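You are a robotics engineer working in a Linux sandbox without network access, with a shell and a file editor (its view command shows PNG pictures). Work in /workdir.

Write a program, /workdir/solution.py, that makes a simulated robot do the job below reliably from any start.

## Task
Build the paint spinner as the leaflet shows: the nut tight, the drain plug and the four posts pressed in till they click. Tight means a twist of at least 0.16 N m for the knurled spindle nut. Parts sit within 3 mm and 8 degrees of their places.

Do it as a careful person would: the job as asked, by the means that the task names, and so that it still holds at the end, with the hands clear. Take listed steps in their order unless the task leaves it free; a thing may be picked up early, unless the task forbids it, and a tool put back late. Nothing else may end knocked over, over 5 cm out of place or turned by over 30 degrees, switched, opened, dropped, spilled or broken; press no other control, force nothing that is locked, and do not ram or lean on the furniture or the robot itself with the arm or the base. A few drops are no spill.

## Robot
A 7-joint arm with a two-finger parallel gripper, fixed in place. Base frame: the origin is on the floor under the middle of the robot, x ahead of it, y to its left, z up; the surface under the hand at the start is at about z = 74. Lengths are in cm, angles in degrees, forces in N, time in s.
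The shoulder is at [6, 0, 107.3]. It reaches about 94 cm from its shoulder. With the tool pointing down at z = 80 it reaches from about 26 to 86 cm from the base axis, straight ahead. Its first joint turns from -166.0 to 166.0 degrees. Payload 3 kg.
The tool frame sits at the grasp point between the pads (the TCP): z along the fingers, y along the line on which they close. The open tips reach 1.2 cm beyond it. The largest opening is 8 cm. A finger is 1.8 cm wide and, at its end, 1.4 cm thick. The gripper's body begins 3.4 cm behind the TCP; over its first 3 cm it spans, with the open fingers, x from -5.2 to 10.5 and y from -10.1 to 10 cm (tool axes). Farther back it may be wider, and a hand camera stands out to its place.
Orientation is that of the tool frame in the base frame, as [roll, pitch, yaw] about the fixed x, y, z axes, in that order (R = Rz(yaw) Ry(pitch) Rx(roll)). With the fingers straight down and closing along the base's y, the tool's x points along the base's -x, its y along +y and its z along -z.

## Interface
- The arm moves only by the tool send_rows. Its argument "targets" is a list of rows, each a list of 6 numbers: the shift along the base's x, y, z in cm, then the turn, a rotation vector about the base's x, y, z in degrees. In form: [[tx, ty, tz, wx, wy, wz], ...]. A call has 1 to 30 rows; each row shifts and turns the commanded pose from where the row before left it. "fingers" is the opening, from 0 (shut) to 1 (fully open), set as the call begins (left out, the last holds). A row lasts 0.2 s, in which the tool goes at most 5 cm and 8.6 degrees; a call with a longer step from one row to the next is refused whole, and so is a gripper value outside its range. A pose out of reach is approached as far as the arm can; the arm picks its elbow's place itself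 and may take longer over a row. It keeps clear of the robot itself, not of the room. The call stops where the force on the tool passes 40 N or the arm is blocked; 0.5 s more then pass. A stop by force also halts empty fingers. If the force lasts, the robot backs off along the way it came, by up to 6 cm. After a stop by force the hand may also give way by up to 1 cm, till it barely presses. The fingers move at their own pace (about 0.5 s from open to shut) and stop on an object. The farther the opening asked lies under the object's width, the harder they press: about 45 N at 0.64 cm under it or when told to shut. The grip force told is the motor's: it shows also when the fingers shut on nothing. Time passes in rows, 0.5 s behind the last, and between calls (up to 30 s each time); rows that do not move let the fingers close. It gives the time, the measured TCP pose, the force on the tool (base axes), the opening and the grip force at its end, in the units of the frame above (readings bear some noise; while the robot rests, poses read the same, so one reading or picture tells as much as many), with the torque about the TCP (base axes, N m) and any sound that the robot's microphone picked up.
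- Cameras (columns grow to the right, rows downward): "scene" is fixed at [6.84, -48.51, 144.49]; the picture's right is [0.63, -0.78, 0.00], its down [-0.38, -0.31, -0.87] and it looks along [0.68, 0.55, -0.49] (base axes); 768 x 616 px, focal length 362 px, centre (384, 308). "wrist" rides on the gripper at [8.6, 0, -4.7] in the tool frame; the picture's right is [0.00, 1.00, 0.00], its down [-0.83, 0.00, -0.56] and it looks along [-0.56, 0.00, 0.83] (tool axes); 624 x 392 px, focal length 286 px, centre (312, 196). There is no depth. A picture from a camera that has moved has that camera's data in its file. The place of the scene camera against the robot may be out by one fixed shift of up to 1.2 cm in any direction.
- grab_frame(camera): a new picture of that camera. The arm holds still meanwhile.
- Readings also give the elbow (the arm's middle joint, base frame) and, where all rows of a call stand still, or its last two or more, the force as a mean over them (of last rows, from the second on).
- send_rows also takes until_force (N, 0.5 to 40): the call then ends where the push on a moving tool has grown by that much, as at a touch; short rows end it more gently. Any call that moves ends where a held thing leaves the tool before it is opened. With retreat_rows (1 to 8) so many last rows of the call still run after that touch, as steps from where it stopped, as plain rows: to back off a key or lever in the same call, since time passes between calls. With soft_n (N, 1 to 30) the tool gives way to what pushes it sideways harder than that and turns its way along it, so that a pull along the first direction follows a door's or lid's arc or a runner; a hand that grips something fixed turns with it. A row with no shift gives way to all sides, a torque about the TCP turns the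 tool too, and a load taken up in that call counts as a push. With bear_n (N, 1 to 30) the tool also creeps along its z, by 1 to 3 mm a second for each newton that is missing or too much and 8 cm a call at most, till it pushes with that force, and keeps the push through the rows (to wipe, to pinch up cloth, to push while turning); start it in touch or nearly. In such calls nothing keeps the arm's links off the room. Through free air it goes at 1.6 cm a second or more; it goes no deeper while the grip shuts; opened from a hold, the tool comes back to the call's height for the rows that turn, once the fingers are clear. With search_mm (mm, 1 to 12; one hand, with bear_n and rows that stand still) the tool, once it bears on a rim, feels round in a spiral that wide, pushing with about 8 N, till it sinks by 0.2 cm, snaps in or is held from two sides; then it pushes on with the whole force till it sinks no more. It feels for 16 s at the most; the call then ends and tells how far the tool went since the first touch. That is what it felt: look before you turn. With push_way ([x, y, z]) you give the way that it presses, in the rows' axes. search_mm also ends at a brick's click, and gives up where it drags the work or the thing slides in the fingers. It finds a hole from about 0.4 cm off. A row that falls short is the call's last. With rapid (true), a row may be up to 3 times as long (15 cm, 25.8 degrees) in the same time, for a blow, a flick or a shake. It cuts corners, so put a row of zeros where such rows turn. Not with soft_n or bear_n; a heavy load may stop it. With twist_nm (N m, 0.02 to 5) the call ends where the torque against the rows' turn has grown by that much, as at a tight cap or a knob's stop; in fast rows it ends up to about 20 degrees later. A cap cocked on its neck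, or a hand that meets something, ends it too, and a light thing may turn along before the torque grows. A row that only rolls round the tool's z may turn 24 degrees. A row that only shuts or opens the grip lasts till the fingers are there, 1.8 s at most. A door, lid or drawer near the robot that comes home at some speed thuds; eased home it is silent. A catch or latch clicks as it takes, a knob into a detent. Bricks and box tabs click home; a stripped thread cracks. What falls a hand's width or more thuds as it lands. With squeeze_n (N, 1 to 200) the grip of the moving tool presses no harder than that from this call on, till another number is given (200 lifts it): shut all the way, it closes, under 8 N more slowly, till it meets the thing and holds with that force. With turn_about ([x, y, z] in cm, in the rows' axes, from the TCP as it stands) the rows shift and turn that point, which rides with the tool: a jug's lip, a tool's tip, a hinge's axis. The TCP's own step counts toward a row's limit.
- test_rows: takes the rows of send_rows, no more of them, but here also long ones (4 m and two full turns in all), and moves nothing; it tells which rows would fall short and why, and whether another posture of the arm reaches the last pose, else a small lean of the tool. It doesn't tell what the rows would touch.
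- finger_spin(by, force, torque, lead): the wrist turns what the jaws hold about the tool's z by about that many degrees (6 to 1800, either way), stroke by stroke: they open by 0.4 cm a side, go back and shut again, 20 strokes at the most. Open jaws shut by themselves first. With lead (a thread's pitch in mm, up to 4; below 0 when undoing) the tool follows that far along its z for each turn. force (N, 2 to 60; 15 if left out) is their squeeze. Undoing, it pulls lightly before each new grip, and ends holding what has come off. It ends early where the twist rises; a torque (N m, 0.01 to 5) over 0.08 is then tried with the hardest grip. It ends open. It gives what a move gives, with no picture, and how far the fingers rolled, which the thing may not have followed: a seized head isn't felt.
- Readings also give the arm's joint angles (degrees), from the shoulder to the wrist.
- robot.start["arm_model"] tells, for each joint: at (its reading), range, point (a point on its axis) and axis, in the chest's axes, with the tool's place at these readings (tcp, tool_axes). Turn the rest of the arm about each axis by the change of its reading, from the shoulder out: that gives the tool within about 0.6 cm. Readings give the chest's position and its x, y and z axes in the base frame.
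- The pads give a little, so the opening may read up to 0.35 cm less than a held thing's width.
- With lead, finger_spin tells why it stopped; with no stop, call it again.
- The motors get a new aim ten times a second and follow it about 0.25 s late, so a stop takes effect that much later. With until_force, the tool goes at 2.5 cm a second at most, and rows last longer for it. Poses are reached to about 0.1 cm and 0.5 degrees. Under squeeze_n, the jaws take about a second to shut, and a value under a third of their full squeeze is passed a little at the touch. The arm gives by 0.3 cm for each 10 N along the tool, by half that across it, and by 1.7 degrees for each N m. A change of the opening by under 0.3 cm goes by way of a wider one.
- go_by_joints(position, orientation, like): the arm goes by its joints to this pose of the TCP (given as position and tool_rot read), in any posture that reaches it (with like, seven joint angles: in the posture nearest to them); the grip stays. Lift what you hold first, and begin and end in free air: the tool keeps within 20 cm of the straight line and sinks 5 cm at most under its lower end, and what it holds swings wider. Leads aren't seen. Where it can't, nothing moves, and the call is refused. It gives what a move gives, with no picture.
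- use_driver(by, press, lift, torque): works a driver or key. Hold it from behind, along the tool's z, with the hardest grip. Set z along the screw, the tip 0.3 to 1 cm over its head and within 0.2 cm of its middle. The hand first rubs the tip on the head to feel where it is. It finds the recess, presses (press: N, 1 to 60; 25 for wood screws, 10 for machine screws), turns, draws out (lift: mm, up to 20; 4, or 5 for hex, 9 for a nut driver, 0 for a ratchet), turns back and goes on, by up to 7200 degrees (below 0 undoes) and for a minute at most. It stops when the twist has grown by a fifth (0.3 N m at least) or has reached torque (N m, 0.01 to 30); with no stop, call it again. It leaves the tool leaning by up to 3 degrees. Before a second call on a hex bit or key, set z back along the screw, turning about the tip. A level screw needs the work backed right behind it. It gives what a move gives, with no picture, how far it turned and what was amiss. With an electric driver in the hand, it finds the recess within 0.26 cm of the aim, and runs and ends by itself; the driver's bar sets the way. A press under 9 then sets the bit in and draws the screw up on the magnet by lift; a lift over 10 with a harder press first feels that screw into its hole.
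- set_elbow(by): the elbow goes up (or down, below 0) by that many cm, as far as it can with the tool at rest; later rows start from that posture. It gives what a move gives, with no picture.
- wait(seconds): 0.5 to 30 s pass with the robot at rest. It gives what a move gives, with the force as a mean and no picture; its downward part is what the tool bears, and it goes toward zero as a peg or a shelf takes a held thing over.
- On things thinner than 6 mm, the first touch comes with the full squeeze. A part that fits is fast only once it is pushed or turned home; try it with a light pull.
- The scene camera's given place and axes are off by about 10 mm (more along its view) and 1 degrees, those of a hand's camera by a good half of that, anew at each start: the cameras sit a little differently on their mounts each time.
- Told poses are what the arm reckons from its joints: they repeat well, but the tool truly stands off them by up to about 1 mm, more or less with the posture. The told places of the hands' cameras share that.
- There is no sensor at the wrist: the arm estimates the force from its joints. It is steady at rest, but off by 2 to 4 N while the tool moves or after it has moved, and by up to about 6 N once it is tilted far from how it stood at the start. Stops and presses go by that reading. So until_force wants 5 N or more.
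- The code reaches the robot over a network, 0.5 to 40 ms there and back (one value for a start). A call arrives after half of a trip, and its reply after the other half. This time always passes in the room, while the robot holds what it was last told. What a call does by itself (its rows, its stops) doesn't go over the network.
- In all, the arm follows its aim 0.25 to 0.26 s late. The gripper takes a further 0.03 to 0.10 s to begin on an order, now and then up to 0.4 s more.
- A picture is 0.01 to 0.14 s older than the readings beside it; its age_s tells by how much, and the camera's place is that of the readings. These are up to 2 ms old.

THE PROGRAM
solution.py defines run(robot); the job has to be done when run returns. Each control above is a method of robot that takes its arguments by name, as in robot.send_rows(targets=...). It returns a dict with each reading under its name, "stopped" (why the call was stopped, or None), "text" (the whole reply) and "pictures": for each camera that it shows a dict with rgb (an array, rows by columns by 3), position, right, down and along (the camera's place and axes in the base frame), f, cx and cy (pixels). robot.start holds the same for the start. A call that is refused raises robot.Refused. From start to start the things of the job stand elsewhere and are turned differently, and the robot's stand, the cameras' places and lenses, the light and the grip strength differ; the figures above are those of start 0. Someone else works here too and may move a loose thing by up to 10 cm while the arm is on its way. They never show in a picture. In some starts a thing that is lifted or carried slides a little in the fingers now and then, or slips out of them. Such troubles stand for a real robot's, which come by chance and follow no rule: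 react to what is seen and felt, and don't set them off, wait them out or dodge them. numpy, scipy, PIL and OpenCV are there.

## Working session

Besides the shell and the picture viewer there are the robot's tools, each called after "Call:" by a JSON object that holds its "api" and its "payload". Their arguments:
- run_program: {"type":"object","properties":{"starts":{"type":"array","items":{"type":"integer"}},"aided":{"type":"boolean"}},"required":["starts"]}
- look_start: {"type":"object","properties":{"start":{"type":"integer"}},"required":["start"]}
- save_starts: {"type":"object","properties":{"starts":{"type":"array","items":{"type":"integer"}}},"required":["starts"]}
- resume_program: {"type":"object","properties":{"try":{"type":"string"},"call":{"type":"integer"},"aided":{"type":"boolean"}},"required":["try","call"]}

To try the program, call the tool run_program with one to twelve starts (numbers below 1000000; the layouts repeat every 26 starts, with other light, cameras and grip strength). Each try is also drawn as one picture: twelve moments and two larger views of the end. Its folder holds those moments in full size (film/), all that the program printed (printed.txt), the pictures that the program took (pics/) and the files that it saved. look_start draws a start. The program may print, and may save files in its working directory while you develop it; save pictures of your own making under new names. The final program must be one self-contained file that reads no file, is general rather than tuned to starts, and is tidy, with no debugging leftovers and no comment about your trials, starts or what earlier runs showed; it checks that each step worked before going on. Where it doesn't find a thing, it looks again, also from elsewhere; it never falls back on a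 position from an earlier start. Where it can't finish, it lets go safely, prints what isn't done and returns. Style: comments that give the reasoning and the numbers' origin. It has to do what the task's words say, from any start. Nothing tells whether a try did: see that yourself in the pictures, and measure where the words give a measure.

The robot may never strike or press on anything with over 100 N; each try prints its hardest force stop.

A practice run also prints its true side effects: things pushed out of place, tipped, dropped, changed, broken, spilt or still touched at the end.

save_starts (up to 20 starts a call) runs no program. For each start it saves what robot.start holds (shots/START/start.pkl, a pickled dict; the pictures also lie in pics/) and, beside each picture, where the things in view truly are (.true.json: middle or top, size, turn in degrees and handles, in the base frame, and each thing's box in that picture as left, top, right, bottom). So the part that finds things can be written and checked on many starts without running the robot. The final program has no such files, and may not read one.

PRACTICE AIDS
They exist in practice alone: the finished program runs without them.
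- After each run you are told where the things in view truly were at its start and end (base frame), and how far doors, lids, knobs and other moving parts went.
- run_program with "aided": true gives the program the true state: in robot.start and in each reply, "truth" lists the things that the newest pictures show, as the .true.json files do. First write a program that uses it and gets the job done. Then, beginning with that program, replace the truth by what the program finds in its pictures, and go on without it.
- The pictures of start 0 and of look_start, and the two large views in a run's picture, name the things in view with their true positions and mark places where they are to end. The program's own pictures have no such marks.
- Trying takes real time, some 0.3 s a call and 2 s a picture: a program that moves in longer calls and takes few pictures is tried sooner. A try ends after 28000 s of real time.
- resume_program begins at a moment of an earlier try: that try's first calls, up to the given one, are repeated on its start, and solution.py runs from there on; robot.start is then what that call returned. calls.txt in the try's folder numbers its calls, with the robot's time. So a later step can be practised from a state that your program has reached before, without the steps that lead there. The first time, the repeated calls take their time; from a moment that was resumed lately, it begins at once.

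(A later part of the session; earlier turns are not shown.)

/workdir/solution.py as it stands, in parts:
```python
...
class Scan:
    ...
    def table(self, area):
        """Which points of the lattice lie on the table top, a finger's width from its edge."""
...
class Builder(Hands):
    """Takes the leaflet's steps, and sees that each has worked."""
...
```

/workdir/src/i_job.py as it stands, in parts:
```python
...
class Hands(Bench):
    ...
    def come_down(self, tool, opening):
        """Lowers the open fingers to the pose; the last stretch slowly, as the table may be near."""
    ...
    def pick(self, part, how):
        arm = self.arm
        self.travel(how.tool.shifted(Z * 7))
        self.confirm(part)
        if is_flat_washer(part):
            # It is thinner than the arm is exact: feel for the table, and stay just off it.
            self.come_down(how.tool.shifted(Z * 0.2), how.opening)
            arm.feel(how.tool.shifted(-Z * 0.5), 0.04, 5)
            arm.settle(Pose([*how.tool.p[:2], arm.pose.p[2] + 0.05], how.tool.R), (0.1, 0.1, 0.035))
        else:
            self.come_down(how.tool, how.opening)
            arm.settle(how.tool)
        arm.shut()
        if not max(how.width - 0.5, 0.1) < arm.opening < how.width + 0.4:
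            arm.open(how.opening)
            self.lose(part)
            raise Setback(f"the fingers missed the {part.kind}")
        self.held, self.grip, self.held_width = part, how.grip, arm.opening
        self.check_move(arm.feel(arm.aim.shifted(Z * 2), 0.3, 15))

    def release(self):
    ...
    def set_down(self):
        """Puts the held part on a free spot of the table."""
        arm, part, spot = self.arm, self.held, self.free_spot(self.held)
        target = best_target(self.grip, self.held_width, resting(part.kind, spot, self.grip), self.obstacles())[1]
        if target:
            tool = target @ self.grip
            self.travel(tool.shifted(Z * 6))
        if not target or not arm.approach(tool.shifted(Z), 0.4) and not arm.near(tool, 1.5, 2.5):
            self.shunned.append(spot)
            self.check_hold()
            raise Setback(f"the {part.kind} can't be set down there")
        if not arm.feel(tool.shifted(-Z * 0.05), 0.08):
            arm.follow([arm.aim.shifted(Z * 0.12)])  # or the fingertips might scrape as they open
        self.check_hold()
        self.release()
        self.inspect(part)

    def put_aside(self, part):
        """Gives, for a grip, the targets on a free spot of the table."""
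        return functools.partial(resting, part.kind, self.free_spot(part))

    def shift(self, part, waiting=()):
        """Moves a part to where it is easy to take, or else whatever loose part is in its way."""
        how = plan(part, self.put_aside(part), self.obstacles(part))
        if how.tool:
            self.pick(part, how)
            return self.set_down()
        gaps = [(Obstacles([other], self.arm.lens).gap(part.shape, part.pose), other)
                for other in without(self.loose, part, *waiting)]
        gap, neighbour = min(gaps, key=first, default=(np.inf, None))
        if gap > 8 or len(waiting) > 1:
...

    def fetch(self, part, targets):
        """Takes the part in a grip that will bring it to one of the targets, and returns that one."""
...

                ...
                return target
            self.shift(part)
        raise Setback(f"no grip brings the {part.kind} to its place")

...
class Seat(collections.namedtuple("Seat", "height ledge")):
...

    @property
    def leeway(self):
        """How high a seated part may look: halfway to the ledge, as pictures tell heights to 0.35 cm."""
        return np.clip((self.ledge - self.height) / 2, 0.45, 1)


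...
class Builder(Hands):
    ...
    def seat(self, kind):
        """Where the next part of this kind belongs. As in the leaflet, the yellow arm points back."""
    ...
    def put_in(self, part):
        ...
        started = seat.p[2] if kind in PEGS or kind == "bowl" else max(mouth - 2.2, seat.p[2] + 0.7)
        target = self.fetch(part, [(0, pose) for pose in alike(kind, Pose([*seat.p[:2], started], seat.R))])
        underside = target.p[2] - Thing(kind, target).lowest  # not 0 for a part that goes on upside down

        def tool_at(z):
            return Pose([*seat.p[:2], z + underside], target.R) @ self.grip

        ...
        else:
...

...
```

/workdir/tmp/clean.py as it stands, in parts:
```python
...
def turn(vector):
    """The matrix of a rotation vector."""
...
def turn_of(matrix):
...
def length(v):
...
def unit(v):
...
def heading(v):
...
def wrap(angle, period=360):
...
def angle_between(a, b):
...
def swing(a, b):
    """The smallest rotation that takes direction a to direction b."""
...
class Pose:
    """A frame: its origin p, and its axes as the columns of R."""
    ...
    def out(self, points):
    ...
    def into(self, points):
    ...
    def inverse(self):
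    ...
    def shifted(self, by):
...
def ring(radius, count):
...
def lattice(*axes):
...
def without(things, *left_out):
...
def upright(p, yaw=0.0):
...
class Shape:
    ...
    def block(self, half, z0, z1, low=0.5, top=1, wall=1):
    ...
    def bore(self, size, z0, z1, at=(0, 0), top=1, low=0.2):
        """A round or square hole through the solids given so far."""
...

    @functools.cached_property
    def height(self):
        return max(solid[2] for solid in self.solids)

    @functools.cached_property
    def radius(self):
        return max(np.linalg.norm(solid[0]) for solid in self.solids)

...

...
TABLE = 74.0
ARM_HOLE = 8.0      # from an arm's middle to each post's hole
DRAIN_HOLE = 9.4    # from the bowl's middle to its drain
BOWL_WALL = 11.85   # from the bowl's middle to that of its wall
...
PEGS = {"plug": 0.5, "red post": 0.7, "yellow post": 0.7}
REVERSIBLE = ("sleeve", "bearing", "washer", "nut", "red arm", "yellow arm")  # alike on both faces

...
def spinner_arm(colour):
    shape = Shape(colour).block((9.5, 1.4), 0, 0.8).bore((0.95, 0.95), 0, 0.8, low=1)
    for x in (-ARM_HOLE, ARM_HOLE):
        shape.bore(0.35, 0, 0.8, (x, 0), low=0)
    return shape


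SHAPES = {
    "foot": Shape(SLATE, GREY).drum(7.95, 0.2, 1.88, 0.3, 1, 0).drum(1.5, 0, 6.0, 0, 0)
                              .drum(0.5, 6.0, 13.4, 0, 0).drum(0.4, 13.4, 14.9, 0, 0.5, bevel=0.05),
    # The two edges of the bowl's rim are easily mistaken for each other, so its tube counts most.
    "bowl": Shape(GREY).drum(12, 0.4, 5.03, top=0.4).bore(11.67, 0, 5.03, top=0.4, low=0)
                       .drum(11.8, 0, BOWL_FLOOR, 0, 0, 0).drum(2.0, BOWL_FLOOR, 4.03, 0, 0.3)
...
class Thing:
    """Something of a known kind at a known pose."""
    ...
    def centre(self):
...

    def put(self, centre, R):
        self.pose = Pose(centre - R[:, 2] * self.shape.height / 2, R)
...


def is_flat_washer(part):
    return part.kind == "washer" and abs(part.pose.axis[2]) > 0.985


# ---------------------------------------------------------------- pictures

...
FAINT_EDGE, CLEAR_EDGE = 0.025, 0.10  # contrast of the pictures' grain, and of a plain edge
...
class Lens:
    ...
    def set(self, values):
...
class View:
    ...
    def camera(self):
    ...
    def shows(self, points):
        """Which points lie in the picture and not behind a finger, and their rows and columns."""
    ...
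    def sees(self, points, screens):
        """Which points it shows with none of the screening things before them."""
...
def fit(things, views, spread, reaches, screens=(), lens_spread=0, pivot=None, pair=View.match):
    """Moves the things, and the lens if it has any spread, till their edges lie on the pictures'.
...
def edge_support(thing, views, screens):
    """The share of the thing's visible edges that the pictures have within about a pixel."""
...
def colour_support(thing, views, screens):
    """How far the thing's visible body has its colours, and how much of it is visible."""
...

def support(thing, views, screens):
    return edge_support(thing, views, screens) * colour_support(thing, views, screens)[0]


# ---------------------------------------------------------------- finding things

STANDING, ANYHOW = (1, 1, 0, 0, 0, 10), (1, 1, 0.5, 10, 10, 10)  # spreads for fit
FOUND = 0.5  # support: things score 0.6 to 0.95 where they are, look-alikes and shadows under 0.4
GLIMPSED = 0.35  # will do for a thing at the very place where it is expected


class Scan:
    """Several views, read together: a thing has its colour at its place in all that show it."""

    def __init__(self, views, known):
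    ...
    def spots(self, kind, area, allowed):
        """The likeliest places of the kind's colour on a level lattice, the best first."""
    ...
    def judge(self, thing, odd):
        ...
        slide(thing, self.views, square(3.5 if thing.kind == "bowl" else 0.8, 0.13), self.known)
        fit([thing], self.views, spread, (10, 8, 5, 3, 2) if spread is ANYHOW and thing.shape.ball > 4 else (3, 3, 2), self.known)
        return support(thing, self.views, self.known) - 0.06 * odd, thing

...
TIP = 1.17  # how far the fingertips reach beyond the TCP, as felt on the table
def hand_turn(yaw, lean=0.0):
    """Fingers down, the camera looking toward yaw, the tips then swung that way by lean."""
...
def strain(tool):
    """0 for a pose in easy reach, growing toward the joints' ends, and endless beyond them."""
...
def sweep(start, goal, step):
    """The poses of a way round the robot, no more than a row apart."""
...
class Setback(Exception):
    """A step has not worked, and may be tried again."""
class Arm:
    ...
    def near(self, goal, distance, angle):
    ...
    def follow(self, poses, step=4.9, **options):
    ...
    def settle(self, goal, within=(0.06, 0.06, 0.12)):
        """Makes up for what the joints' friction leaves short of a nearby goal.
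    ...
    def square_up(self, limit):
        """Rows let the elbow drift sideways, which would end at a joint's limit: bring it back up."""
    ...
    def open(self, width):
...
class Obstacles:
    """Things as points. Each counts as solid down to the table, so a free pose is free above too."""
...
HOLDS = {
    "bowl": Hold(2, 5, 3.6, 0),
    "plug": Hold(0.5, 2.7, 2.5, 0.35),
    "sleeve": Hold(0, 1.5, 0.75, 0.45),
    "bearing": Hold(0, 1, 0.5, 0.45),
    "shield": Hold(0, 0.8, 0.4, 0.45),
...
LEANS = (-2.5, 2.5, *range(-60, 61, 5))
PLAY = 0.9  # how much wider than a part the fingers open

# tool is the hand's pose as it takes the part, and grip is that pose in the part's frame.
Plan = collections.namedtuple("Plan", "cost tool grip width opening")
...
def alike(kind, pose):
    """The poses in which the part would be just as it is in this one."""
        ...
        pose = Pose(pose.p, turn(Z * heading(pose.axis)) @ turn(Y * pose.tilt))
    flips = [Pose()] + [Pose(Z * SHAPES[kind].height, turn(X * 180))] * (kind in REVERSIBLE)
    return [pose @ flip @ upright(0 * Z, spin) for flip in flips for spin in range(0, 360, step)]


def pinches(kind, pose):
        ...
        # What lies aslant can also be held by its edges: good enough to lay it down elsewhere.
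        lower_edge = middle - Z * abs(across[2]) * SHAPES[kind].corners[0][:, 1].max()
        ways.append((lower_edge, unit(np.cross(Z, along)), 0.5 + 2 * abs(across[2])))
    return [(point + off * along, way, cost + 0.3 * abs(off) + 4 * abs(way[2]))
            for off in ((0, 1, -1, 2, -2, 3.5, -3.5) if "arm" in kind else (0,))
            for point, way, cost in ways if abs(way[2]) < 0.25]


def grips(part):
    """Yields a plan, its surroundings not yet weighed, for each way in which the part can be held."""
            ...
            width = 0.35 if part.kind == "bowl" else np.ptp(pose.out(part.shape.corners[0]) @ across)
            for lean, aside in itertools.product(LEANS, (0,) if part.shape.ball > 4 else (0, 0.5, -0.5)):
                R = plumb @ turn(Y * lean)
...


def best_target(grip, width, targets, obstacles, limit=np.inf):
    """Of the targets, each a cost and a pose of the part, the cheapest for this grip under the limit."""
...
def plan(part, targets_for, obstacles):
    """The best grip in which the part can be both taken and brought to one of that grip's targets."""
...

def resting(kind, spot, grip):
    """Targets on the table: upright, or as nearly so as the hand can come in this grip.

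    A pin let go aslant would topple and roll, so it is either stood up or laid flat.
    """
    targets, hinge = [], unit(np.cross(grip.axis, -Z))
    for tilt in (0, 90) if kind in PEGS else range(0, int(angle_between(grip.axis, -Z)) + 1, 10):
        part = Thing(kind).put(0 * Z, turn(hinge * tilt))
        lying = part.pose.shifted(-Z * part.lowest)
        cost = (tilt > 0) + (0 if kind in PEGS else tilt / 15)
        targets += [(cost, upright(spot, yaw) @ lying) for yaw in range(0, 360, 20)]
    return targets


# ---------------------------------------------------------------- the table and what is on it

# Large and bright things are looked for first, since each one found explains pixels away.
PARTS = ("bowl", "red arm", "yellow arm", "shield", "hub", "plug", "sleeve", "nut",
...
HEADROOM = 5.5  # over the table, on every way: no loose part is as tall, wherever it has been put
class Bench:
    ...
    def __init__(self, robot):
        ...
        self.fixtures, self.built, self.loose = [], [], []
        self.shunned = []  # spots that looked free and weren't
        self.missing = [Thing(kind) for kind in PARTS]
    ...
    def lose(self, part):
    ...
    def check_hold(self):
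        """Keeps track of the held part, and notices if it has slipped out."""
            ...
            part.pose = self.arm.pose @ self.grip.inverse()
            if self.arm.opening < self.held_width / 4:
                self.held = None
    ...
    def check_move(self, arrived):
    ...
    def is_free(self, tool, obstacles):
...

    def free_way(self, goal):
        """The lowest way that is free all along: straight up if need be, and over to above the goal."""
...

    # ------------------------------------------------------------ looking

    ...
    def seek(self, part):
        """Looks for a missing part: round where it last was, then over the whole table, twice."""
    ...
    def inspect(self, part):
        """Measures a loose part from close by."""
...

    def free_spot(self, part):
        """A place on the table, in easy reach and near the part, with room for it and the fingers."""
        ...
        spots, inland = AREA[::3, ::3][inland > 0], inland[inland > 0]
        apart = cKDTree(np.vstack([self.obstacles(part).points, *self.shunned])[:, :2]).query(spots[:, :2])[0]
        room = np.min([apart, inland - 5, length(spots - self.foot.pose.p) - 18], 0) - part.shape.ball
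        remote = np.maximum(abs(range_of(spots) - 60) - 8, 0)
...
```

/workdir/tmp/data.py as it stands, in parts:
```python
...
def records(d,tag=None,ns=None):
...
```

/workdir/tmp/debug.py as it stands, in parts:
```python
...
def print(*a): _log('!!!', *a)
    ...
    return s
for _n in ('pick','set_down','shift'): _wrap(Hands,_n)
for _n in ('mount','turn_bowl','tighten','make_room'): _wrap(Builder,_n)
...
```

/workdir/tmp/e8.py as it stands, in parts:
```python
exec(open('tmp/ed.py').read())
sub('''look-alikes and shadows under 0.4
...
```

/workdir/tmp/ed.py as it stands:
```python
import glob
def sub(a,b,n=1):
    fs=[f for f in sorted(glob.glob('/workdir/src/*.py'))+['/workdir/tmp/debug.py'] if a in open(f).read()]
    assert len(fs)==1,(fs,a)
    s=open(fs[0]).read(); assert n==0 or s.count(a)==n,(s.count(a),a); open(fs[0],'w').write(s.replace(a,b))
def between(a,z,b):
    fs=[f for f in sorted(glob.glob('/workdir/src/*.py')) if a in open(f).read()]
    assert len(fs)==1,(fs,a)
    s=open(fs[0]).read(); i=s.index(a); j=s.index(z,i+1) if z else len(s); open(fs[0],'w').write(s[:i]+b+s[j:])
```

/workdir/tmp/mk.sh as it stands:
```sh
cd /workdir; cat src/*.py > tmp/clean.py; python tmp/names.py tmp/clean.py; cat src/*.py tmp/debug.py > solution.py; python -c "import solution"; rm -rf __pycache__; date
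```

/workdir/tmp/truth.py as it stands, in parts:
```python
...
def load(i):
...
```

View /workdir/tmp/a.png

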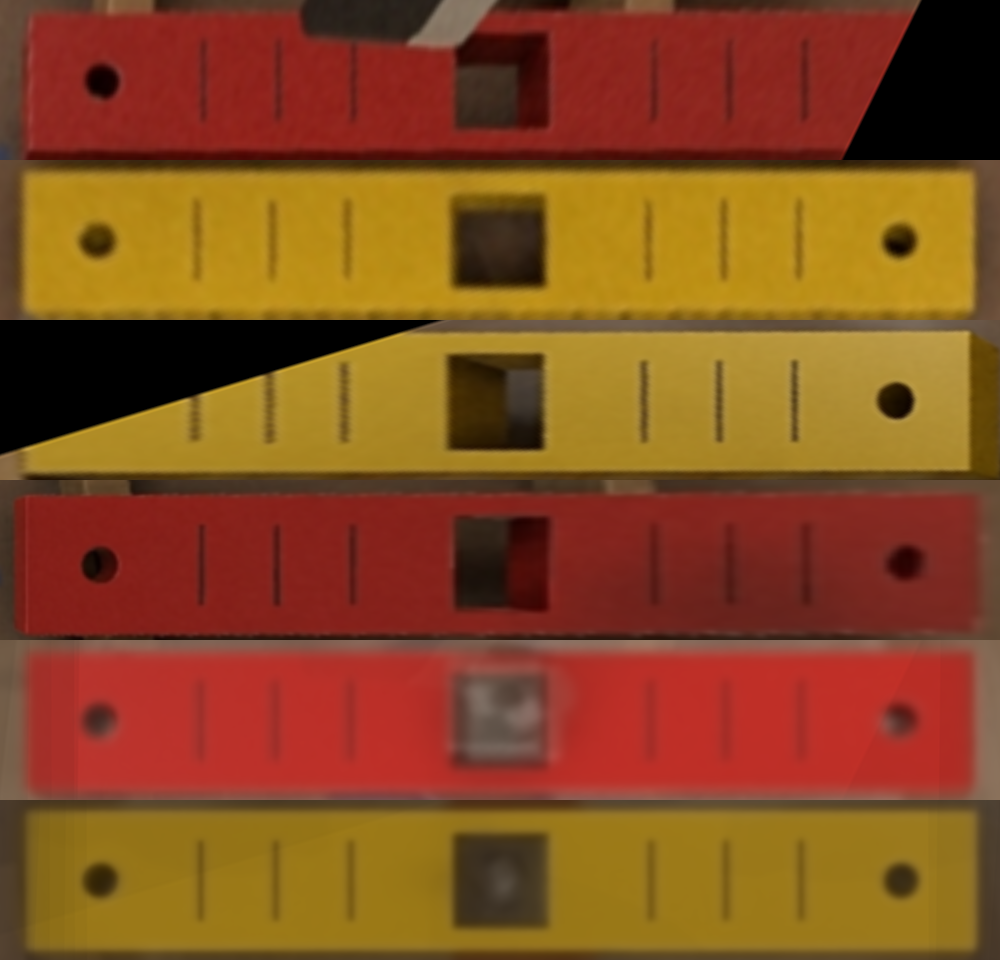

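```bash
cd /workdir && cp -r src tmp/src_023 && cat > tmp/e1.py <<'E'
exec(open('tmp/ed.py').read())
sub('''REVERSIBLE = ("sleeve", "bearing", "washer", "nut", "red arm", "yellow arm")  # alike on both faces''',
'''REVERSIBLE = ("sleeve", "bearing", "washer", "nut")  # alike on both faces''')
sub('''DRAIN_HOLE = 9.4 ''','''ARM_END = 9.5
ARM_MARKS = (-6, -4.5, -3, 3, 4.5, 6)  # the scale on an arm's upper face; posts click from that side only
DRAIN_HOLE = 9.4 ''')
sub('''.block((9.5, 1.4), 0, 0.8)''','''.block((ARM_END, 1.4), 0, 0.8)''')
sub('''    @functools.cached_property
    def corners(self):''','''    @functools.cached_property
    def flip(self):
        """Turns it upside down where it is."""
        return Pose(Z * self.height, turn(X * 180))

    @functools.cached_property
    def corners(self):''')
sub('''[Pose(Z * SHAPES[kind].height, turn(X * 180))] * (kind in REVERSIBLE)''','''[SHAPES[kind].flip] * (kind in REVERSIBLE)''')
sub('''def support(thing, views, screens):
    return edge_support(thing, views, screens) * colour_support(thing, views, screens)[0]
''','''def support(thing, views, screens):
    return edge_support(thing, views, screens) * colour_support(thing, views, screens)[0]


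def scale_votes(arm, views, screens):
    """How many of the arm's scale marks show as dark lines, less those that ought to and don't."""
    votes = 0
    for view, x in itertools.product(views, ARM_MARKS):
        patch = arm.pose.out(lattice(x + np.linspace(-0.4, 0.4, 17), np.linspace(-0.6, 0.6, 13), [arm.shape.height]))
        if unit(view.camera.p - arm.centre) @ arm.pose.axis > 0.3 and view.sees(patch[8, ::6, 0], screens).all():
            profile = view.smooth[view.shows(patch)[1]].mean((1, 2, 3))
            votes += 1 if profile.min() < (1 - 2 * FAINT_EDGE) * np.median(profile) else -1
    return votes
''')
sub('''        fit([thing], self.views, spread, (10, 8, 5, 3, 2) if spread is ANYHOW and thing.shape.ball > 4 else (3, 3, 2), self.known)
''','''        reaches = (10, 8, 5, 3, 2) if spread is ANYHOW and thing.shape.ball > 4 else (3, 3, 2)
        fit([thing], self.views, spread, reaches, self.known)
        if "arm" in thing.kind:
            faces = thing, Thing(thing.kind, thing.pose @ thing.shape.flip)
            thing = max(faces, key=lambda face: scale_votes(face, self.views, self.known))
''')
# grips
sub('''lower_edge = middle - Z * abs(across[2]) * SHAPES[kind].corners[0][:, 1].max()''','''lower_edge = middle - Z * min(abs(across[2]), 0.5) * SHAPES[kind].corners[0][:, 1].max()''')
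sub('''    return [(point + off * along, way, cost + 0.3 * abs(off) + 4 * abs(way[2]))
            for off in ((0, 1, -1, 2, -2, 3.5, -3.5) if "arm" in kind else (0,))
            for point, way, cost in ways if abs(way[2]) < 0.25]
''','''    # An arm that lies face down is best taken at one end, and turned over on the other.
    ends = (ARM_HOLE, -ARM_HOLE) if pose.tilt > 160 else ()
    return [(point + off * along, way, cost + 0.3 * abs(off) + 4 * abs(way[2]))
            for off in ((0, 1, -1, 2, -2, 3.5, -3.5, *ends) if "arm" in kind else (0,))
            for point, way, cost in ways if abs(way[2]) < 0.25]
''')
between('''def resting(kind, spot, grip):''',None,'''def resting(kind, spot, grip):
    """Targets on the table: upright, or as nearly so as the hand can come in this grip.

    A pin let go aslant would topple and roll, so it is either stood up or laid flat. An arm is
    stood on end only by a hand beyond its other end, which can then lower it face up.
    """
    targets, hinge = [], unit(np.cross(grip.axis, -Z) + 1e-6 * Y)
    at_end = abs(grip.p[0]) > ARM_HOLE
    for tilt in (0, 90) if kind in PEGS else range(0, 90 if at_end else 190, 10):
        part = Thing(kind).put(0 * Z, turn(hinge * tilt))
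        if at_end or -part.lowest < ON_END:
            cost = (tilt > 0) + (0 if kind in PEGS else tilt / 15)
            targets += [(cost, upright(spot - Z * part.lowest, yaw) @ part.pose) for yaw in range(0, 360, 20)]
    return targets


''')
sub('''PLAY = 0.9  # how much wider than a part the fingers open
''','''PLAY = 0.9  # how much wider than a part the fingers open
ON_END = 3  # no part's middle is that high unless it stands on end
''')
# ways
between('''    def free_way(self, goal):''','''    # ------------------------------------------------------------ looking''','''    def free_way(self, goal, step):
        """The poses from above the hand to above the goal, each raised till it is free.

        A load is kept as low as that allows, so that it wouldn't fall far.
        """
        obstacles, way, heights = self.obstacles(), [self.arm.aim, *sweep(self.arm.aim, goal, step)], []
        for pose in way:
            levels = np.arange(max(TABLE + HEADROOM, 0 if self.held else pose.p[2]), TABLE + 60)
            heights.append(next((z for z in levels if self.is_free(pose.at_height(z), obstacles)), None))
        if None in heights:
            raise Setback("there is no free way for the hand")
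        return [pose.at_height(z) for pose, z in zip(way, ndimage.maximum_filter1d(heights, 3))]

    def travel(self, goal):
        """Goes to a pose in free air. Empty fingers open on the way, out of the camera's sight."""
        arm, step = self.arm, 1.8 if self.held else 3.5
        start, *way = self.free_way(goal, step)
        if start.p[2] > arm.aim.p[2]:
            self.check_move(arm.follow([start], step / 1.5))
        for k in range(0, len(way), 10):
            self.check_move(arm.follow(way[k:k + 10], 1.3 * step, **({} if self.held else {"fingers": 1.0})))
            arm.square_up(12)
        if not arm.near(goal, 0.3, 2.5):
            self.check_move(arm.follow([goal], step / 1.5))
        arm.settle(goal, 0.17)

''')
sub('''        if not arm.near(goal, 0.3, 2.5):''','''        if length(goal.p - arm.aim.p) > 0.01:''')
sub('''    @property
    def axis(self):''','''    def at_height(self, z):
        return Pose([*self.p[:2], z], self.R)

    @property
    def axis(self):''')
sub('''arm.settle(Pose([*how.tool.p[:2], arm.pose.p[2] + 0.05], how.tool.R), ''','''arm.settle(how.tool.at_height(arm.pose.p[2] + 0.05), ''')
sub('''alike(kind, Pose([*seat.p[:2], started], seat.R))''','''alike(kind, seat.at_height(started))''')
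sub('''Pose([*seat.p[:2], z + underside], target.R) @ self.grip''','''target.at_height(z + underside) @ self.grip''')
sub('''            if self.arm.opening < self.held_width / 4:''','''            if self.arm.opening < self.held_width / 4 or "left the tool" in self.arm.stopped:''')
sub('''        apart = cKDTree(np.vstack([self.obstacles(part).points, *self.shunned])[:, :2]).query(spots[:, :2])[0]
        room = np.min([apart, inland''','''        room = np.min([self.clearance(part, spots), inland''')
sub('''    def free_spot(self, part):''','''    def clearance(self, part, points):
        """How far the points are from all else but the part, seen from above."""
        taken = np.vstack([self.obstacles(part).points, *self.shunned])
        return cKDTree(taken[:, :2]).query(points[..., :2])[0]

    def free_spot(self, part):''')
# pick
sub('''        if not max(how.width - 0.5, 0.1) < arm.opening < how.width + 0.4:''','''        grip, across = how.grip, how.tool.R[:, 1]
        if abs(across @ part.pose.axis) > 0.25 and abs(arm.opening / part.shape.height - 1) < 0.25:
            # A leaning plate has reared up between the pads, which now hold it by its faces.
            reared = swing(part.pose.axis, across * (across @ part.pose.axis)) @ part.pose.R
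            part.put(part.centre + across * (across @ (how.tool.p - part.centre)), reared)
            grip = part.pose.inverse() @ how.tool
        elif not max(how.width - 0.5, 0.1) < arm.opening < how.width + 0.4:''')
sub('''part, how.grip, arm.opening''','''part, grip, arm.opening''')
sub('''        self.check_hold()
        self.release()
        self.inspect(part)
''','''        self.check_hold()
        if part.centre[2] - part.lowest > ON_END:
            self.lay_flat()
        self.release()
        arm.follow([arm.aim.shifted(-3 * arm.aim.axis)], 1)  # out from under whatever leans on a finger
        self.inspect(part)

    def lay_flat(self):
        """Lowers an arm that stands on its far end, and lets it swivel between the pads meanwhile."""
        arm, part = self.arm, self.held
        pads = Z * HOLDS[part.kind].depth
        end = part.pose.out(-X * ARM_END * np.sign(self.grip.p[0]))
        fall, rise = turn_of(swing(part.pose.axis, Z)), turn_of(swing(arm.aim.axis, -Z))
        way = [Pose(end + turn(fall * share) @ (arm.aim.out(pads) - end) + Z * 0.5 * share,
                    turn(rise * share) @ arm.aim.R) @ Pose(-pads) for share in np.linspace(0, 1, 28)]
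        arm.follow(way, fingers=0.0, squeeze_n=5)
        part.put(end + turn(fall) @ (part.centre - end), turn(fall) @ part.pose.R)
''')
between('''    def shift(self, part, waiting=()):''','''    def fetch(''','''    def strokes(self, part):
        """Yields a cost, a tool pose and a way for each stroke that might slide the part into the open.

        The shut fingers push it from behind, or draw it along under their tips, pressed 0.25 cm (8 N).
        """
        skin = part.pose.out(part.shape.skin)
        (low, top), ways = np.percentile(skin[:, 2], (0, 100)), ring(6, 24)
        clearances = self.clearance(part, skin + np.multiply.outer((0.2, 0.4, 0.7), ways)[:, :, None])
        for way, clearance in zip(ways, np.minimum(clearances, 2.5).mean((0, 2))):
            along = (skin - part.centre) @ unit(way)
            touches = [(0, along.min() - 2.2, low + 0.3)] * int(top - low > 0.6)
            touches += [(0.5, share * along.max(), top - 0.25) for share in (0, 0.6) if part.is_level]
            for (cost, ahead, z), yaw, lean in itertools.product(touches, range(0, 360, 90), range(-45, 16, 15)):
                R = hand_turn(heading(way) + yaw, lean)
                tool = Pose(part.centre + unit(way) * ahead, R).at_height(z) @ Pose([-0.9 * np.sign(lean), 0, -TIP])
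                yield cost + abs(lean) / 60 + yaw % 180 / 300 - 4 * clearance, tool, way

    def nudge(self, part):
        """Slides the part off what it leans on, or out of a corner. Tells whether there was room to."""
        obstacles, best = self.obstacles(part), (np.inf, None, None)
        for cost, tool, way in sorted(self.strokes(part), key=first):
            if cost < best[0]:
                cost += max(obstacles.cost(tool.shifted(way * share), 0, 0) for share in np.linspace(0, 1, 5))
                best = min(best, (cost, tool, way), key=first)
        _, tool, way = best
        if tool:
            self.shunned.append(part.centre + way)  # so that a second stroke would take another way
            self.travel(tool.shifted(Z * 6))
            self.come_down(tool, 0)
            self.arm.follow([tool, tool.shifted(way)], 0.3, until_force=20)
            self.lose(part)
            self.seek(part)
            self.inspect(part)
        return bool(tool)

    def shift(self, part, waiting=()):
        """Moves a part to where it is easy to take, or else whatever loose part is in its way."""
        # A leaning washer is apt to twist out of the fingers.
        if part.kind == "washer" and not part.is_level and self.nudge(part):
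            return
        how = plan(part, self.put_aside(part), self.obstacles(part))
        gaps = [(Obstacles([other], self.arm.lens).gap(part.shape, part.pose), other)
                for other in without(self.loose, part, *waiting)]
        gap, neighbour = min(gaps, key=first, default=(np.inf, None))
        if how.tool:
            self.pick(part, how)
            self.set_down()
        elif gap < 6 and len(waiting) < 2:
            self.shift(neighbour, (*waiting, part))
        elif not self.nudge(part):
            raise Setback(f"the fingers can't get at the {part.kind}")

''')
between('''def is_flat_washer(part):''',None,'''def is_flat_washer(part):
    return part.kind == "washer" and part.is_level


''')
sub('''    def put(self, centre, R):''','''    @property
    def is_level(self):
        return abs(wrap(self.pose.tilt, 180)) < 10

    def put(self, centre, R):''')
sub('''for _n in ('pick','set_down','shift'):''','''for _n in ('pick','set_down','shift','nudge','lay_flat'):''')
E
python tmp/e1.py && sh tmp/mk.sh; cat > tmp/t5.py <<'E'
exec(open('tmp/data.py').read())
for d in sorted(glob.glob('/workdir/runs/02[23]_start*')):
    R=[]; out={}
    for r in records(d):
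        if 'survey' in r.tags or 'views_of_table' in r.tags or 'find_foot' in r.tags:
            if R is not None: R.append(r)
            continue
        if R:
            for q in R: q.lens.set(r.lens.values)
            for t in r.loose:
                if 'arm' in t.kind:
                    vs=sorted([q.view for q in R if q.view.shows(t.centre)[0]],key=lambda v:length(v.camera.p-t.centre))[:5]
                    out['survey '+t.kind]=[scale_votes(t,[v],without(r.things,t)) for v in vs]
            R=None
        for t in r.loose:
            T=(r.truth or {}).get(t.kind)
            if 'arm' in t.kind and T and length(t.centre-T[0]['centre'])<.3 and T[0]['tilt']>120: out.setdefault('flipped',[]).append(scale_votes(t,[r.view],without(r.things,t)))
    print(d[-8:],out)
E
OMP_NUM_THREADS=1 python tmp/t5.py
```

```text
undefined: [] unused: []
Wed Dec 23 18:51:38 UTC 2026
2_start0 {'survey red arm': [6, 6, 6, 5, 4], 'survey yellow arm': [6, 6, 6, 4, 3]}
2_start1 {'survey red arm': [6, 6, 6, 6, 3], 'survey yellow arm': [6, 6, 6, 3, 3]}
_start10 {'survey red arm': [6, 6, 6, 6, 4], 'survey yellow arm': [5, 5, 6, 6, 6]}
_start11 {'survey red arm': [6, 6, -2, 0, 4], 'survey yellow arm': [6, 6, 2, 3, 6]}
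_start12 {'survey red arm': [6, 6, 6, 3, 6], 'survey yellow arm': [6, 6, 6, 3, 6]}
2_start5 {'survey red arm': [5, 4, 6, 3, 4], 'survey yellow arm': [6, 6, 6, 0, -6]}
2_start6 {'survey red arm': [3, 3, 6, 6, 6], 'survey yellow arm': [5, 3, 6, 5, 0]}
2_start9 {'survey red arm': [6, 6, 5, 4, 6], 'survey yellow arm': [6, 6, 6, 3, 3]}
_start28 {'survey red arm': [6, 5, 6, 3, 3], 'survey yellow arm': [5, 4, 6, 4, 6]}
_start29 {'survey red arm': [6, 5, 6, 3, 3], 'survey yellow arm': [6, 6, 6, 4, 6]}
_start30 {'survey red arm': [6, 5, 6, 3, 3], 'survey yellow arm': [6, 6, 6, 0, 3]}
_start33 {'survey red arm': [5, 4, 6, 6, 6], 'survey yellow arm': [4, 4, 6, 4, 6]}
_start34 {'survey red arm': [4, 3, 6, 3, 6], 'survey yellow arm': [3, 3, 6, 6, 5]}
_start39 {'survey red arm': [6, 6, 3, 6, 0], 'survey yellow arm': [6, 6, 3, 3, -6]}
_start40 {'survey red arm': [6, 6, 6, 6, 6], 'survey yellow arm': [6, 6, 6, 3, 3], 'flipped': [-6, -6, -6, -6, 0, 0, 0, 0, 0, 0, 0, 0, 0, 0, 0, 0, 0, 0, 0, 0, 0, 0, 0, 0, 0, 0, 0, 0, 0, 0, 0, 0, 0, 0, 0, -1, 0, 0, 0, 0, 0, 0, 0, -6, -6, -6]}
_start41 {'survey red arm': [4, 4, 6, 6, 0], 'survey yellow arm': [6, 6, 4, 3, 6]}
_start42 {'survey red arm': [5, 4, 6, 4, 6], 'survey yellow arm': [6, 6, 6, 6, 5]}
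```

```bash
cd /workdir && cat > tmp/e1.py <<'E'
exec(open('tmp/ed.py').read())
sub(''' / 4 or "left the tool" in self.arm.stopped:''',''' / 4:''')
E
python tmp/e1.py; cat > tmp/res.py <<'E'
# python tmp/res.py <run> <n> '<code using self>' : solution.py that restores the state of picture n, then runs the code
import sys,pickle,base64,zlib,os,numpy as np
d='/workdir/runs/'+sys.argv[1]; r=[r for r in pickle.load(open(d+'/rec.pkl','rb')) if r['n']<=int(sys.argv[2])][-1]
r['table']=pickle.load(open(d+'/table.pkl','rb')); r.pop('truth')
os.system('sh /workdir/tmp/mk.sh')
open('/workdir/solution.py','a').write('''
import base64,zlib
def _build(self):
    r=pickle.loads(zlib.decompress(base64.b64decode(%r)))
    self.arm.lens.set(r['lens']); self.arm.lens.table_tint=r['tint']; self.table=r['table']; self.back=r['back']
    for k in ('fixtures','built','loose','missing'): setattr(self,k,[Thing(a,Pose(p,R)) for a,p,R in r[k]])
    self.foot=self.built[0]
    def P(kind): return next(p for p in self.missing+self.loose if p.kind==kind)
    exec(%r,dict(globals(),self=self,P=P))
Builder.build=_build
'''%(base64.b64encode(zlib.compress(pickle.dumps(r))),sys.argv[3]))
E
python tmp/res.py 023_start40 110 'p=P("red arm"); self.inspect(p); self.shift(p)'
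```

```text
undefined: [] unused: []
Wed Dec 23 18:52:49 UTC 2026
```

Call:
{"api": "resume_program", "payload": {"try": "023_start40", "call": 110, "aided": true}}

```text
start 40: the program ran to its end; ended at 152 s after 7 calls; force stops 0; side effects: none; picture: runs/024_start40/film.png
truly, at the start (base frame, cm): splash bowl middle [60.3, 48.0, 76.5], turned -4.0 degrees; spacer sleeve middle [48.1, -2.0, 74.7], turned 157.0 degrees; ball bearing middle [37.4, -2.4, 74.5], turned 56.0 degrees; paint shield middle [59.9, -33.6, 74.6], turned 92.0 degrees; spinner hub middle [89.1, -14.6, 75.6], turned -56.0 degrees; wide washer middle [58.5, -14.0, 74.1], turned -60.0 degrees; red spinner arm middle [56.4, 6.1, 74.4], turned 5.0 degrees; yellow spinner arm middle [72.7, -13.1, 75.6], turned 8.0 degrees; drain plug middle [49.8, -6.3, 75.3], turned -3.0 degrees; red canvas post middle [56.9, -3.2, 76.0], turned 25.0 degrees; red canvas post middle [68.7, 31.9, 76.0], turned -68.0 degrees; yellow canvas post middle [83.4, 19.5, 75.6], turned 81.0 degrees; yellow canvas post middle [82.0, -6.0, 75.6], turned 117.0 degrees; knurled spindle nut middle [63.7, -25.5, 74.7], turned -82.0 degrees
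truly, at the end (base frame, cm): splash bowl middle [60.3, 48.0, 76.5], turned -4.0 degrees; spacer sleeve middle [48.1, -2.0, 74.7], turned 157.0 degrees; ball bearing middle [37.4, -2.4, 74.5], turned 56.0 degrees; paint shield middle [59.9, -33.6, 74.6], turned 92.0 degrees; spinner hub middle [89.1, -14.6, 75.6], turned -56.0 degrees; wide washer middle [58.5, -14.0, 74.1], turned -60.0 degrees; red spinner arm middle [58.0, 8.7, 74.4], turned -25.0 degrees; yellow spinner arm middle [72.7, -13.1, 75.6], turned 8.0 degrees; drain plug middle [49.8, -6.3, 75.3], turned -3.0 degrees; red canvas post middle [56.9, -3.2, 76.0], turned 25.0 degrees; red canvas post middle [68.7, 31.9, 76.0], turned -68.0 degrees; yellow canvas post middle [83.4, 19.5, 75.6], turned 81.0 degrees; yellow canvas post middle [82.0, -6.0, 75.6], turned 117.0 degrees; knurled spindle nut middle [63.7, -25.5, 74.7], turned -82.0 degrees; cast spinner foot middle [69.0, 18.0, 81.4], turned -90.0 degrees
```

```bash
cd /workdir && d=$(ls -d runs/* | tail -1); echo $d; cut -c1-200 $d/out.txt; tail -32 $d/io.txt | cut -c1-240 | head -22
```

```text
runs/024_start40
   7 !!! CRASH Traceback (most recent call last):
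  File "solution.py", line 1998, in run
    try: _run(_Spy(robot))
         ~~~~^^^^^^^^^^^^^
  File "solution.py", line 1907, in run
    builder.build()
    ~~~~~~~~~~~~~^^
  File "solution.py", line 2011, in _build
    exec('p=P("red arm"); self.inspect(p); self.shift(p)',dict(globals(),self=self,P=P))
    ~~~~^^^^^^^^^^^^^^^^^^^^^^^^^^^^^^^^^^^^^^^^^^^^^^^^^^^^^^^^^^^^^^^^^^^^^^^^^^^^^^^^
  File "<string>", line 1, in <module>
  File "solution.py", line 1949, in g
    try: r=f(self,*a,**k)
           ~^^^^^^^^^^^^^
  File "solution.py", line 1402, in inspect
    raise Setback(f"the {part.kind} is no longer where it was")
<run_path>.Setback: the red arm is no longer where it was

   7 END clock 151.6 cpu 1 pictures 3
1 send_r {'targets': ([0.0, 0.0, 1.76, 0.0, 0.0, 0.0], 1)} -> 145.5 [53.9, -5.79, 97.0] [179.8, -10.0, -122.0] F [-0.6, 0.2, -3.3] T [-0.17, -0.06, -0.13] w 7.98 0.1 j [4, -1, -8, 135, -11, 52, -55]  
2 send_r {'targets': ([1.0, 1.5, 1.76, -0.07, -0.3, -0.18], 2), 'fingers': 1.0} -> 146.4 [54.95, -4.29, 98.76] [-179.8, -10.2, -122.2] F [-0.9, -1.4, -1.9] T [-0.1, -0.06, -0.09] w 7.98 0.1 j [5, -1, -7, 132, -11, 54, -53]  
4 send_r {'targets': ([-1.34, 2.54, 0.0, 0.89, 0.47, -59.99], 10), 'fingers': 1.0} -> 149.0 [53.55, -1.76, 98.72] [-179.7, -10.0, 177.4] F [-1.3, -0.9, -0.7] T [-0.2, -0.32, -0.07] w 7.98 0.0 j [4, -1, -6, 131, 0, 60, 1]  
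6 send_r {'targets': ([1.53, 2.43, 0.0, 0.86, -0.54, -59.99], 10), 'fingers': 1.0} -> 151.6 [55.14, 0.68, 98.69] [-179.5, -9.9, 117.4] F [-1.1, -1.0, -1.1] T [-0.14, -0.31, -0.07] w 7.98 0.0 j [4, -1, -6, 132, 10, 55, 54]  
```

```bash
cd /workdir && cat > tmp/e1.py <<'E'
exec(open('tmp/ed.py').read())
sub('''shape.bore(0.35, 0, 0.8, (x, 0), low=0)''','''shape.bore(0.35, 0, 0.8, (x, 0))''')
E
python tmp/e1.py; python tmp/res.py 023_start40 113 'p=P("red arm"); self.inspect(p); self.shift(p)'
```

```text
undefined: [] unused: []
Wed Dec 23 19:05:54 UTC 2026
```

Call:
{"api": "resume_program", "payload": {"try": "023_start40", "call": 110, "aided": true}}

```text
start 40: the program ran to its end; ended at 210 s after 40 calls; force stops 0; side effects: none; picture: runs/025_start40/film.png
truly, at the start (base frame, cm): splash bowl middle [60.3, 48.0, 76.5], turned -4.0 degrees; spacer sleeve middle [48.1, -2.0, 74.7], turned 157.0 degrees; ball bearing middle [37.4, -2.4, 74.5], turned 56.0 degrees; paint shield middle [59.9, -33.6, 74.6], turned 92.0 degrees; spinner hub middle [89.1, -14.6, 75.6], turned -56.0 degrees; wide washer middle [58.5, -14.0, 74.1], turned -60.0 degrees; red spinner arm middle [56.4, 6.1, 74.4], turned 5.0 degrees; yellow spinner arm middle [72.7, -13.1, 75.6], turned 8.0 degrees; drain plug middle [49.8, -6.3, 75.3], turned -3.0 degrees; red canvas post middle [56.9, -3.2, 76.0], turned 25.0 degrees; red canvas post middle [68.7, 31.9, 76.0], turned -68.0 degrees; yellow canvas post middle [83.4, 19.5, 75.6], turned 81.0 degrees; yellow canvas post middle [82.0, -6.0, 75.6], turned 117.0 degrees; knurled spindle nut middle [63.7, -25.5, 74.7], turned -82.0 degrees
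truly, at the end (base frame, cm): splash bowl middle [60.3, 48.0, 76.5], turned -4.0 degrees; spacer sleeve middle [48.1, -2.0, 74.7], turned 157.0 degrees; ball bearing middle [37.4, -2.4, 74.5], turned 56.0 degrees; paint shield middle [59.9, -33.6, 74.6], turned 92.0 degrees; spinner hub middle [89.1, -14.6, 75.6], turned -56.0 degrees; wide washer middle [58.5, -14.0, 74.1], turned -60.0 degrees; red spinner arm middle [47.7, -23.4, 74.4], turned 160.0 degrees; yellow spinner arm middle [72.7, -13.1, 75.6], turned 8.0 degrees; drain plug middle [49.8, -6.3, 75.3], turned -3.0 degrees; red canvas post middle [56.9, -3.2, 76.0], turned 25.0 degrees; red canvas post middle [68.7, 31.9, 76.0], turned -68.0 degrees; yellow canvas post middle [83.4, 19.5, 75.6], turned 81.0 degrees; yellow canvas post middle [82.0, -6.0, 75.6], turned 117.0 degrees; knurled spindle nut middle [63.7, -25.5, 74.7], turned -82.0 degrees
```

```bash
cd /workdir && d=$(ls -d runs/* | tail -1); echo $d; cut -c1-200 $d/out.txt; grep -B4 -A2 "squeeze_n': 5" $d/io.txt | cut -c1-260
```

```text
runs/025_start40
   7 inspected red arm true [58.0, 8.7, 74.4] err [-0.02  0.01 -0.01] tilt 178/180 yaw -0
   7 shift red arm
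   7   pick red arm cost 23.3 lean 15/165 play 1.8 at [57.77  8.78 75.64]
  13     confirm support 0.87 red arm true [58.0, 8.7, 74.4] err [ 0.01  0.   -0.01] tilt 178/180 yaw -0
  20   set_down
  38     inspected red arm true [47.7, -23.4, 74.4] err [-0.06 -0.01 -0.03] tilt 180/180 yaw -0
  40 !!! Not done: bowl not in place, plug not in place, sleeve not in place, bearing not in place, shield not in place, hub not in place, red arm not in place, yellow arm not in place, washer not in 
  40 END clock 209.6 cpu 3 pictures 7
```

```bash
cd /workdir && cat > tmp/t5.py <<'E'
exec(open('tmp/data.py').read())
r=list(records('025_start40'))[-1]
part=[t for t in r.loose if t.kind=='red arm'][0]; print(part.centre,part.pose.tilt,part.pose.yaw)
ob=Obstacles(without(r.things,part),r.lens)
spot=np.r_[part.centre[:2],74]
for c,tool,grip,w,_ in grips(part):
    if grip.p[0]>8 and angle_between(tool.axis,-Z)>28:
        c2,t=best_target(grip,w,resting('red arm',spot,grip),ob)
        print('%.1f lean %.0f cam %.1f'%(c,angle_between(tool.axis,-Z),tool.R[2,0]),grip.p,'strain %.1f room %.2f'%(strain(tool),ob.room(tool,w+.9,w)),c2,t and t.tilt)
    if grip.p[0]<-8 and angle_between(tool.axis,-Z)>28:
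        c2,t=best_target(grip,w,resting('red arm',spot,grip),ob)
        print('%.1f lean %.0f cam %.1f'%(c,angle_between(tool.axis,-Z),tool.R[2,0]),grip.p,'strain %.1f room %.2f'%(strain(tool),ob.room(tool,w+.9,w)),c2,t and t.tilt)
print(max(angle_between(p.tool.axis,-Z) for p in grips(part)))
E
OMP_NUM_THREADS=1 python tmp/t5.py
```

```text
[ 47.42 -23.43  76.18] 170.3352601783765 159.8
11.1 lean 60 cam -0.9 [ 8.57 -0.   -0.61] strain inf room -3.45 5.681299965504952 70.0
11.4 lean 55 cam -0.8 [ 8.53 -0.   -0.65] strain inf room -2.77 5.6812947436494845 70.0
11.6 lean 50 cam -0.8 [ 8.48 -0.   -0.67] strain inf room -2.24 6.3483608183211295 80.0
11.9 lean 45 cam -0.7 [ 8.43 -0.   -0.68] strain inf room -1.68 6.348359606353656 80.0
12.3 lean 40 cam -0.6 [ 8.37  0.   -0.69] strain inf room -1.12 inf None
12.6 lean 35 cam -0.6 [ 8.31 -0.   -0.68] strain inf room -0.54 inf None
13.0 lean 30 cam -0.5 [ 8.25 -0.   -0.65] strain inf room 0.04 inf None
11.0 lean 30 cam 0.5 [-8.54 -0.   -0.25] strain 0.0 room 3.90 6.4532162691715005 80.0
10.6 lean 35 cam 0.6 [-8.6 -0.  -0.2] strain 0.0 room 3.46 5.789247483614231 70.0
10.3 lean 40 cam 0.6 [-8.65 -0.   -0.15] strain 0.0 room 3.01 5.78918077759179 70.0
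10.1 lean 45 cam 0.7 [-8.69 -0.   -0.09] strain 0.0 room 2.56 5.125090316187348 59.99999999999999
9.8 lean 50 cam 0.8 [-8.73  0.   -0.03] strain 0.0 room 1.43 5.125022616234663 59.99999999999999
9.6 lean 55 cam 0.8 [-8.77 -0.    0.04] strain 0.0 room 1.02 4.460722615214995 49.99999999999999
9.5 lean 60 cam 0.9 [-8.8 -0.   0.1] strain 0.1 room 0.64 4.460654080798993 49.99999999999999
9.5 lean 60 cam -0.9 [ 8.8 -0.   0.1] strain 0.5 room -1.97 4.347420669707716 49.99999999999999
9.6 lean 55 cam -0.8 [8.77 0.   0.04] strain 0.3 room -1.28 4.347411775328234 50.0
9.8 lean 50 cam -0.8 [ 8.73 -0.   -0.03] strain 0.3 room -0.73 5.014394124700978 59.99999999999999
10.1 lean 45 cam -0.7 [ 8.69  0.   -0.09] strain 0.3 room -0.16 5.014384841799588 59.99999999999999
10.3 lean 40 cam -0.6 [ 8.65  0.   -0.15] strain 0.3 room 0.43 5.681416049032819 70.0
10.6 lean 35 cam -0.6 [ 8.6 -0.  -0.2] strain 0.3 room 1.04 5.681406306101934 70.0
11.0 lean 30 cam -0.5 [ 8.54  0.   -0.25] strain 0.3 room 1.60 6.348481001968346 80.0
13.0 lean 30 cam 0.5 [-8.25 -0.   -0.65] strain inf room 2.28 inf None
12.6 lean 35 cam 0.6 [-8.31 -0.   -0.68] strain inf room 1.88 inf None
12.3 lean 40 cam 0.6 [-8.37 -0.   -0.69] strain inf room 1.46 inf None
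11.9 lean 45 cam 0.7 [-8.43 -0.   -0.68] strain inf room 0.83 6.453998831064804 80.0
11.6 lean 50 cam 0.8 [-8.48  0.   -0.67] strain inf room 0.19 6.453990935807233 80.0
11.4 lean 55 cam 0.8 [-8.53 -0.   -0.65] strain inf room -0.42 5.790019572896145 70.0
11.1 lean 60 cam 0.9 [-8.57 -0.   -0.61] strain inf room -1.06 5.789983092176838 70.0
59.999999999999986
```

```bash
cd /workdir && cat > tmp/e1.py <<'E'
exec(open('tmp/ed.py').read())
sub('''            self.shift(part)
        raise Setback(f"no grip''','''            self.shunned.append(part.centre)
            self.shift(part)
        raise Setback(f"no grip''')
sub('''# spots that looked free and weren't''','''# spots that look free, but have proved awkward''')
E
python tmp/e1.py; python tmp/res.py 023_start40 113 'p=P("red arm"); self.inspect(p); self.shift(p); self.shift(p)'
```

```text
undefined: [] unused: []
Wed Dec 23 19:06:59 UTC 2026
```

Call:
{"api": "resume_program", "payload": {"try": "023_start40", "call": 110, "aided": true}}

```text
start 40: the program ran to its end; ended at 250 s after 65 calls; force stops 0; side effects: none; picture: runs/026_start40/film.png
truly, at the start (base frame, cm): splash bowl middle [60.3, 48.0, 76.5], turned -4.0 degrees; spacer sleeve middle [48.1, -2.0, 74.7], turned 157.0 degrees; ball bearing middle [37.4, -2.4, 74.5], turned 56.0 degrees; paint shield middle [59.9, -33.6, 74.6], turned 92.0 degrees; spinner hub middle [89.1, -14.6, 75.6], turned -56.0 degrees; wide washer middle [58.5, -14.0, 74.1], turned -60.0 degrees; red spinner arm middle [56.4, 6.1, 74.4], turned 5.0 degrees; yellow spinner arm middle [72.7, -13.1, 75.6], turned 8.0 degrees; drain plug middle [49.8, -6.3, 75.3], turned -3.0 degrees; red canvas post middle [56.9, -3.2, 76.0], turned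 25.0 degrees; red canvas post middle [68.7, 31.9, 76.0], turned -68.0 degrees; yellow canvas post middle [83.4, 19.5, 75.6], turned 81.0 degrees; yellow canvas post middle [82.0, -6.0, 75.6], turned 117.0 degrees; knurled spindle nut middle [63.7, -25.5, 74.7], turned -82.0 degrees
truly, at the end (base frame, cm): splash bowl middle [60.3, 48.0, 76.5], turned -4.0 degrees; spacer sleeve middle [48.1, -2.0, 74.7], turned 157.0 degrees; ball bearing middle [37.4, -2.4, 74.5], turned 56.0 degrees; paint shield middle [59.9, -33.6, 74.6], turned 92.0 degrees; spinner hub middle [89.1, -14.6, 75.6], turned -56.0 degrees; wide washer middle [58.5, -14.0, 74.1], turned -60.0 degrees; red spinner arm middle [47.6, -23.5, 74.4], turned 160.0 degrees; yellow spinner arm middle [72.7, -13.1, 75.6], turned 8.0 degrees; drain plug middle [49.8, -6.3, 75.3], turned -3.0 degrees; red canvas post middle [56.9, -3.2, 76.0], turned 25.0 degrees; red canvas post middle [68.7, 31.9, 76.0], turned -68.0 degrees; yellow canvas post middle [83.4, 19.5, 75.6], turned 81.0 degrees; yellow canvas post middle [82.0, -6.0, 75.6], turned 117.0 degrees; knurled spindle nut middle [63.7, -25.5, 74.7], turned -82.0 degrees
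```

```bash
cd /workdir && d=$(ls -d runs/* | tail -1); echo $d; cut -c1-200 $d/out.txt; grep -B4 -A2 "squeeze_n': 5" $d/io.txt | cut -c1-260
```

```text
runs/026_start40
   7 inspected red arm true [58.0, 8.7, 74.4] err [-0.01  0.02 -0.02] tilt 178/180 yaw -0
   7 shift red arm
   7   pick red arm cost 23.3 lean 15/165 play 1.8 at [57.78  8.79 75.65]
  13     confirm support 0.86 red arm true [58.0, 8.7, 74.4] err [ 0.01  0.01 -0.02] tilt 178/180 yaw -0
  19   set_down
  36     inspected red arm true [47.5, -23.4, 74.4] err [-0.04  0.03 -0.03] tilt 180/180 yaw 0
  36 shift red arm
  36   pick red arm cost 22.7 lean 20/160 play 1.8 at [ 47.74 -23.47  75.59]
  41     confirm support 0.86 red arm true [47.5, -23.4, 74.4] err [-0.01  0.07 -0.03] tilt 180/180 yaw 0
  47   set_down
  62     inspected red arm true [47.6, -23.5, 74.4] err [-0.07  0.01 -0.03] tilt 180/180 yaw 0
  65 !!! Not done: bowl not in place, plug not in place, sleeve not in place, bearing not in place, shield not in place, hub not in place, red arm not in place, yellow arm not in place, washer not in 
  65 END clock 250.0 cpu 6 pictures 11
```

```bash
cd /workdir && cat > tmp/e1.py <<'E'
exec(open('tmp/ed.py').read())
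sub('''(0,) if part.shape.ball > 4 else (0, 0.5, -0.5)''','''(0,) if part.kind == "bowl" else (0, 0.5, -0.5)''')
sub('''        pads = Z * HOLDS[part.kind].depth
        end = part.pose.out(-X * ARM_END * np.sign(self.grip.p[0]))
''','''        side = X * np.sign(self.grip.p[0])
        pads, end = self.grip.into(side * ARM_HOLE + Z * HOLDS[part.kind].point), part.pose.out(-side * ARM_END)
''')
E
python tmp/e1.py; python tmp/res.py 023_start40 113 'p=P("red arm"); self.inspect(p); self.shift(p); p.pose.tilt>90 and self.shift(p)'
```

```text
undefined: [] unused: []
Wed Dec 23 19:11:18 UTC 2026
```

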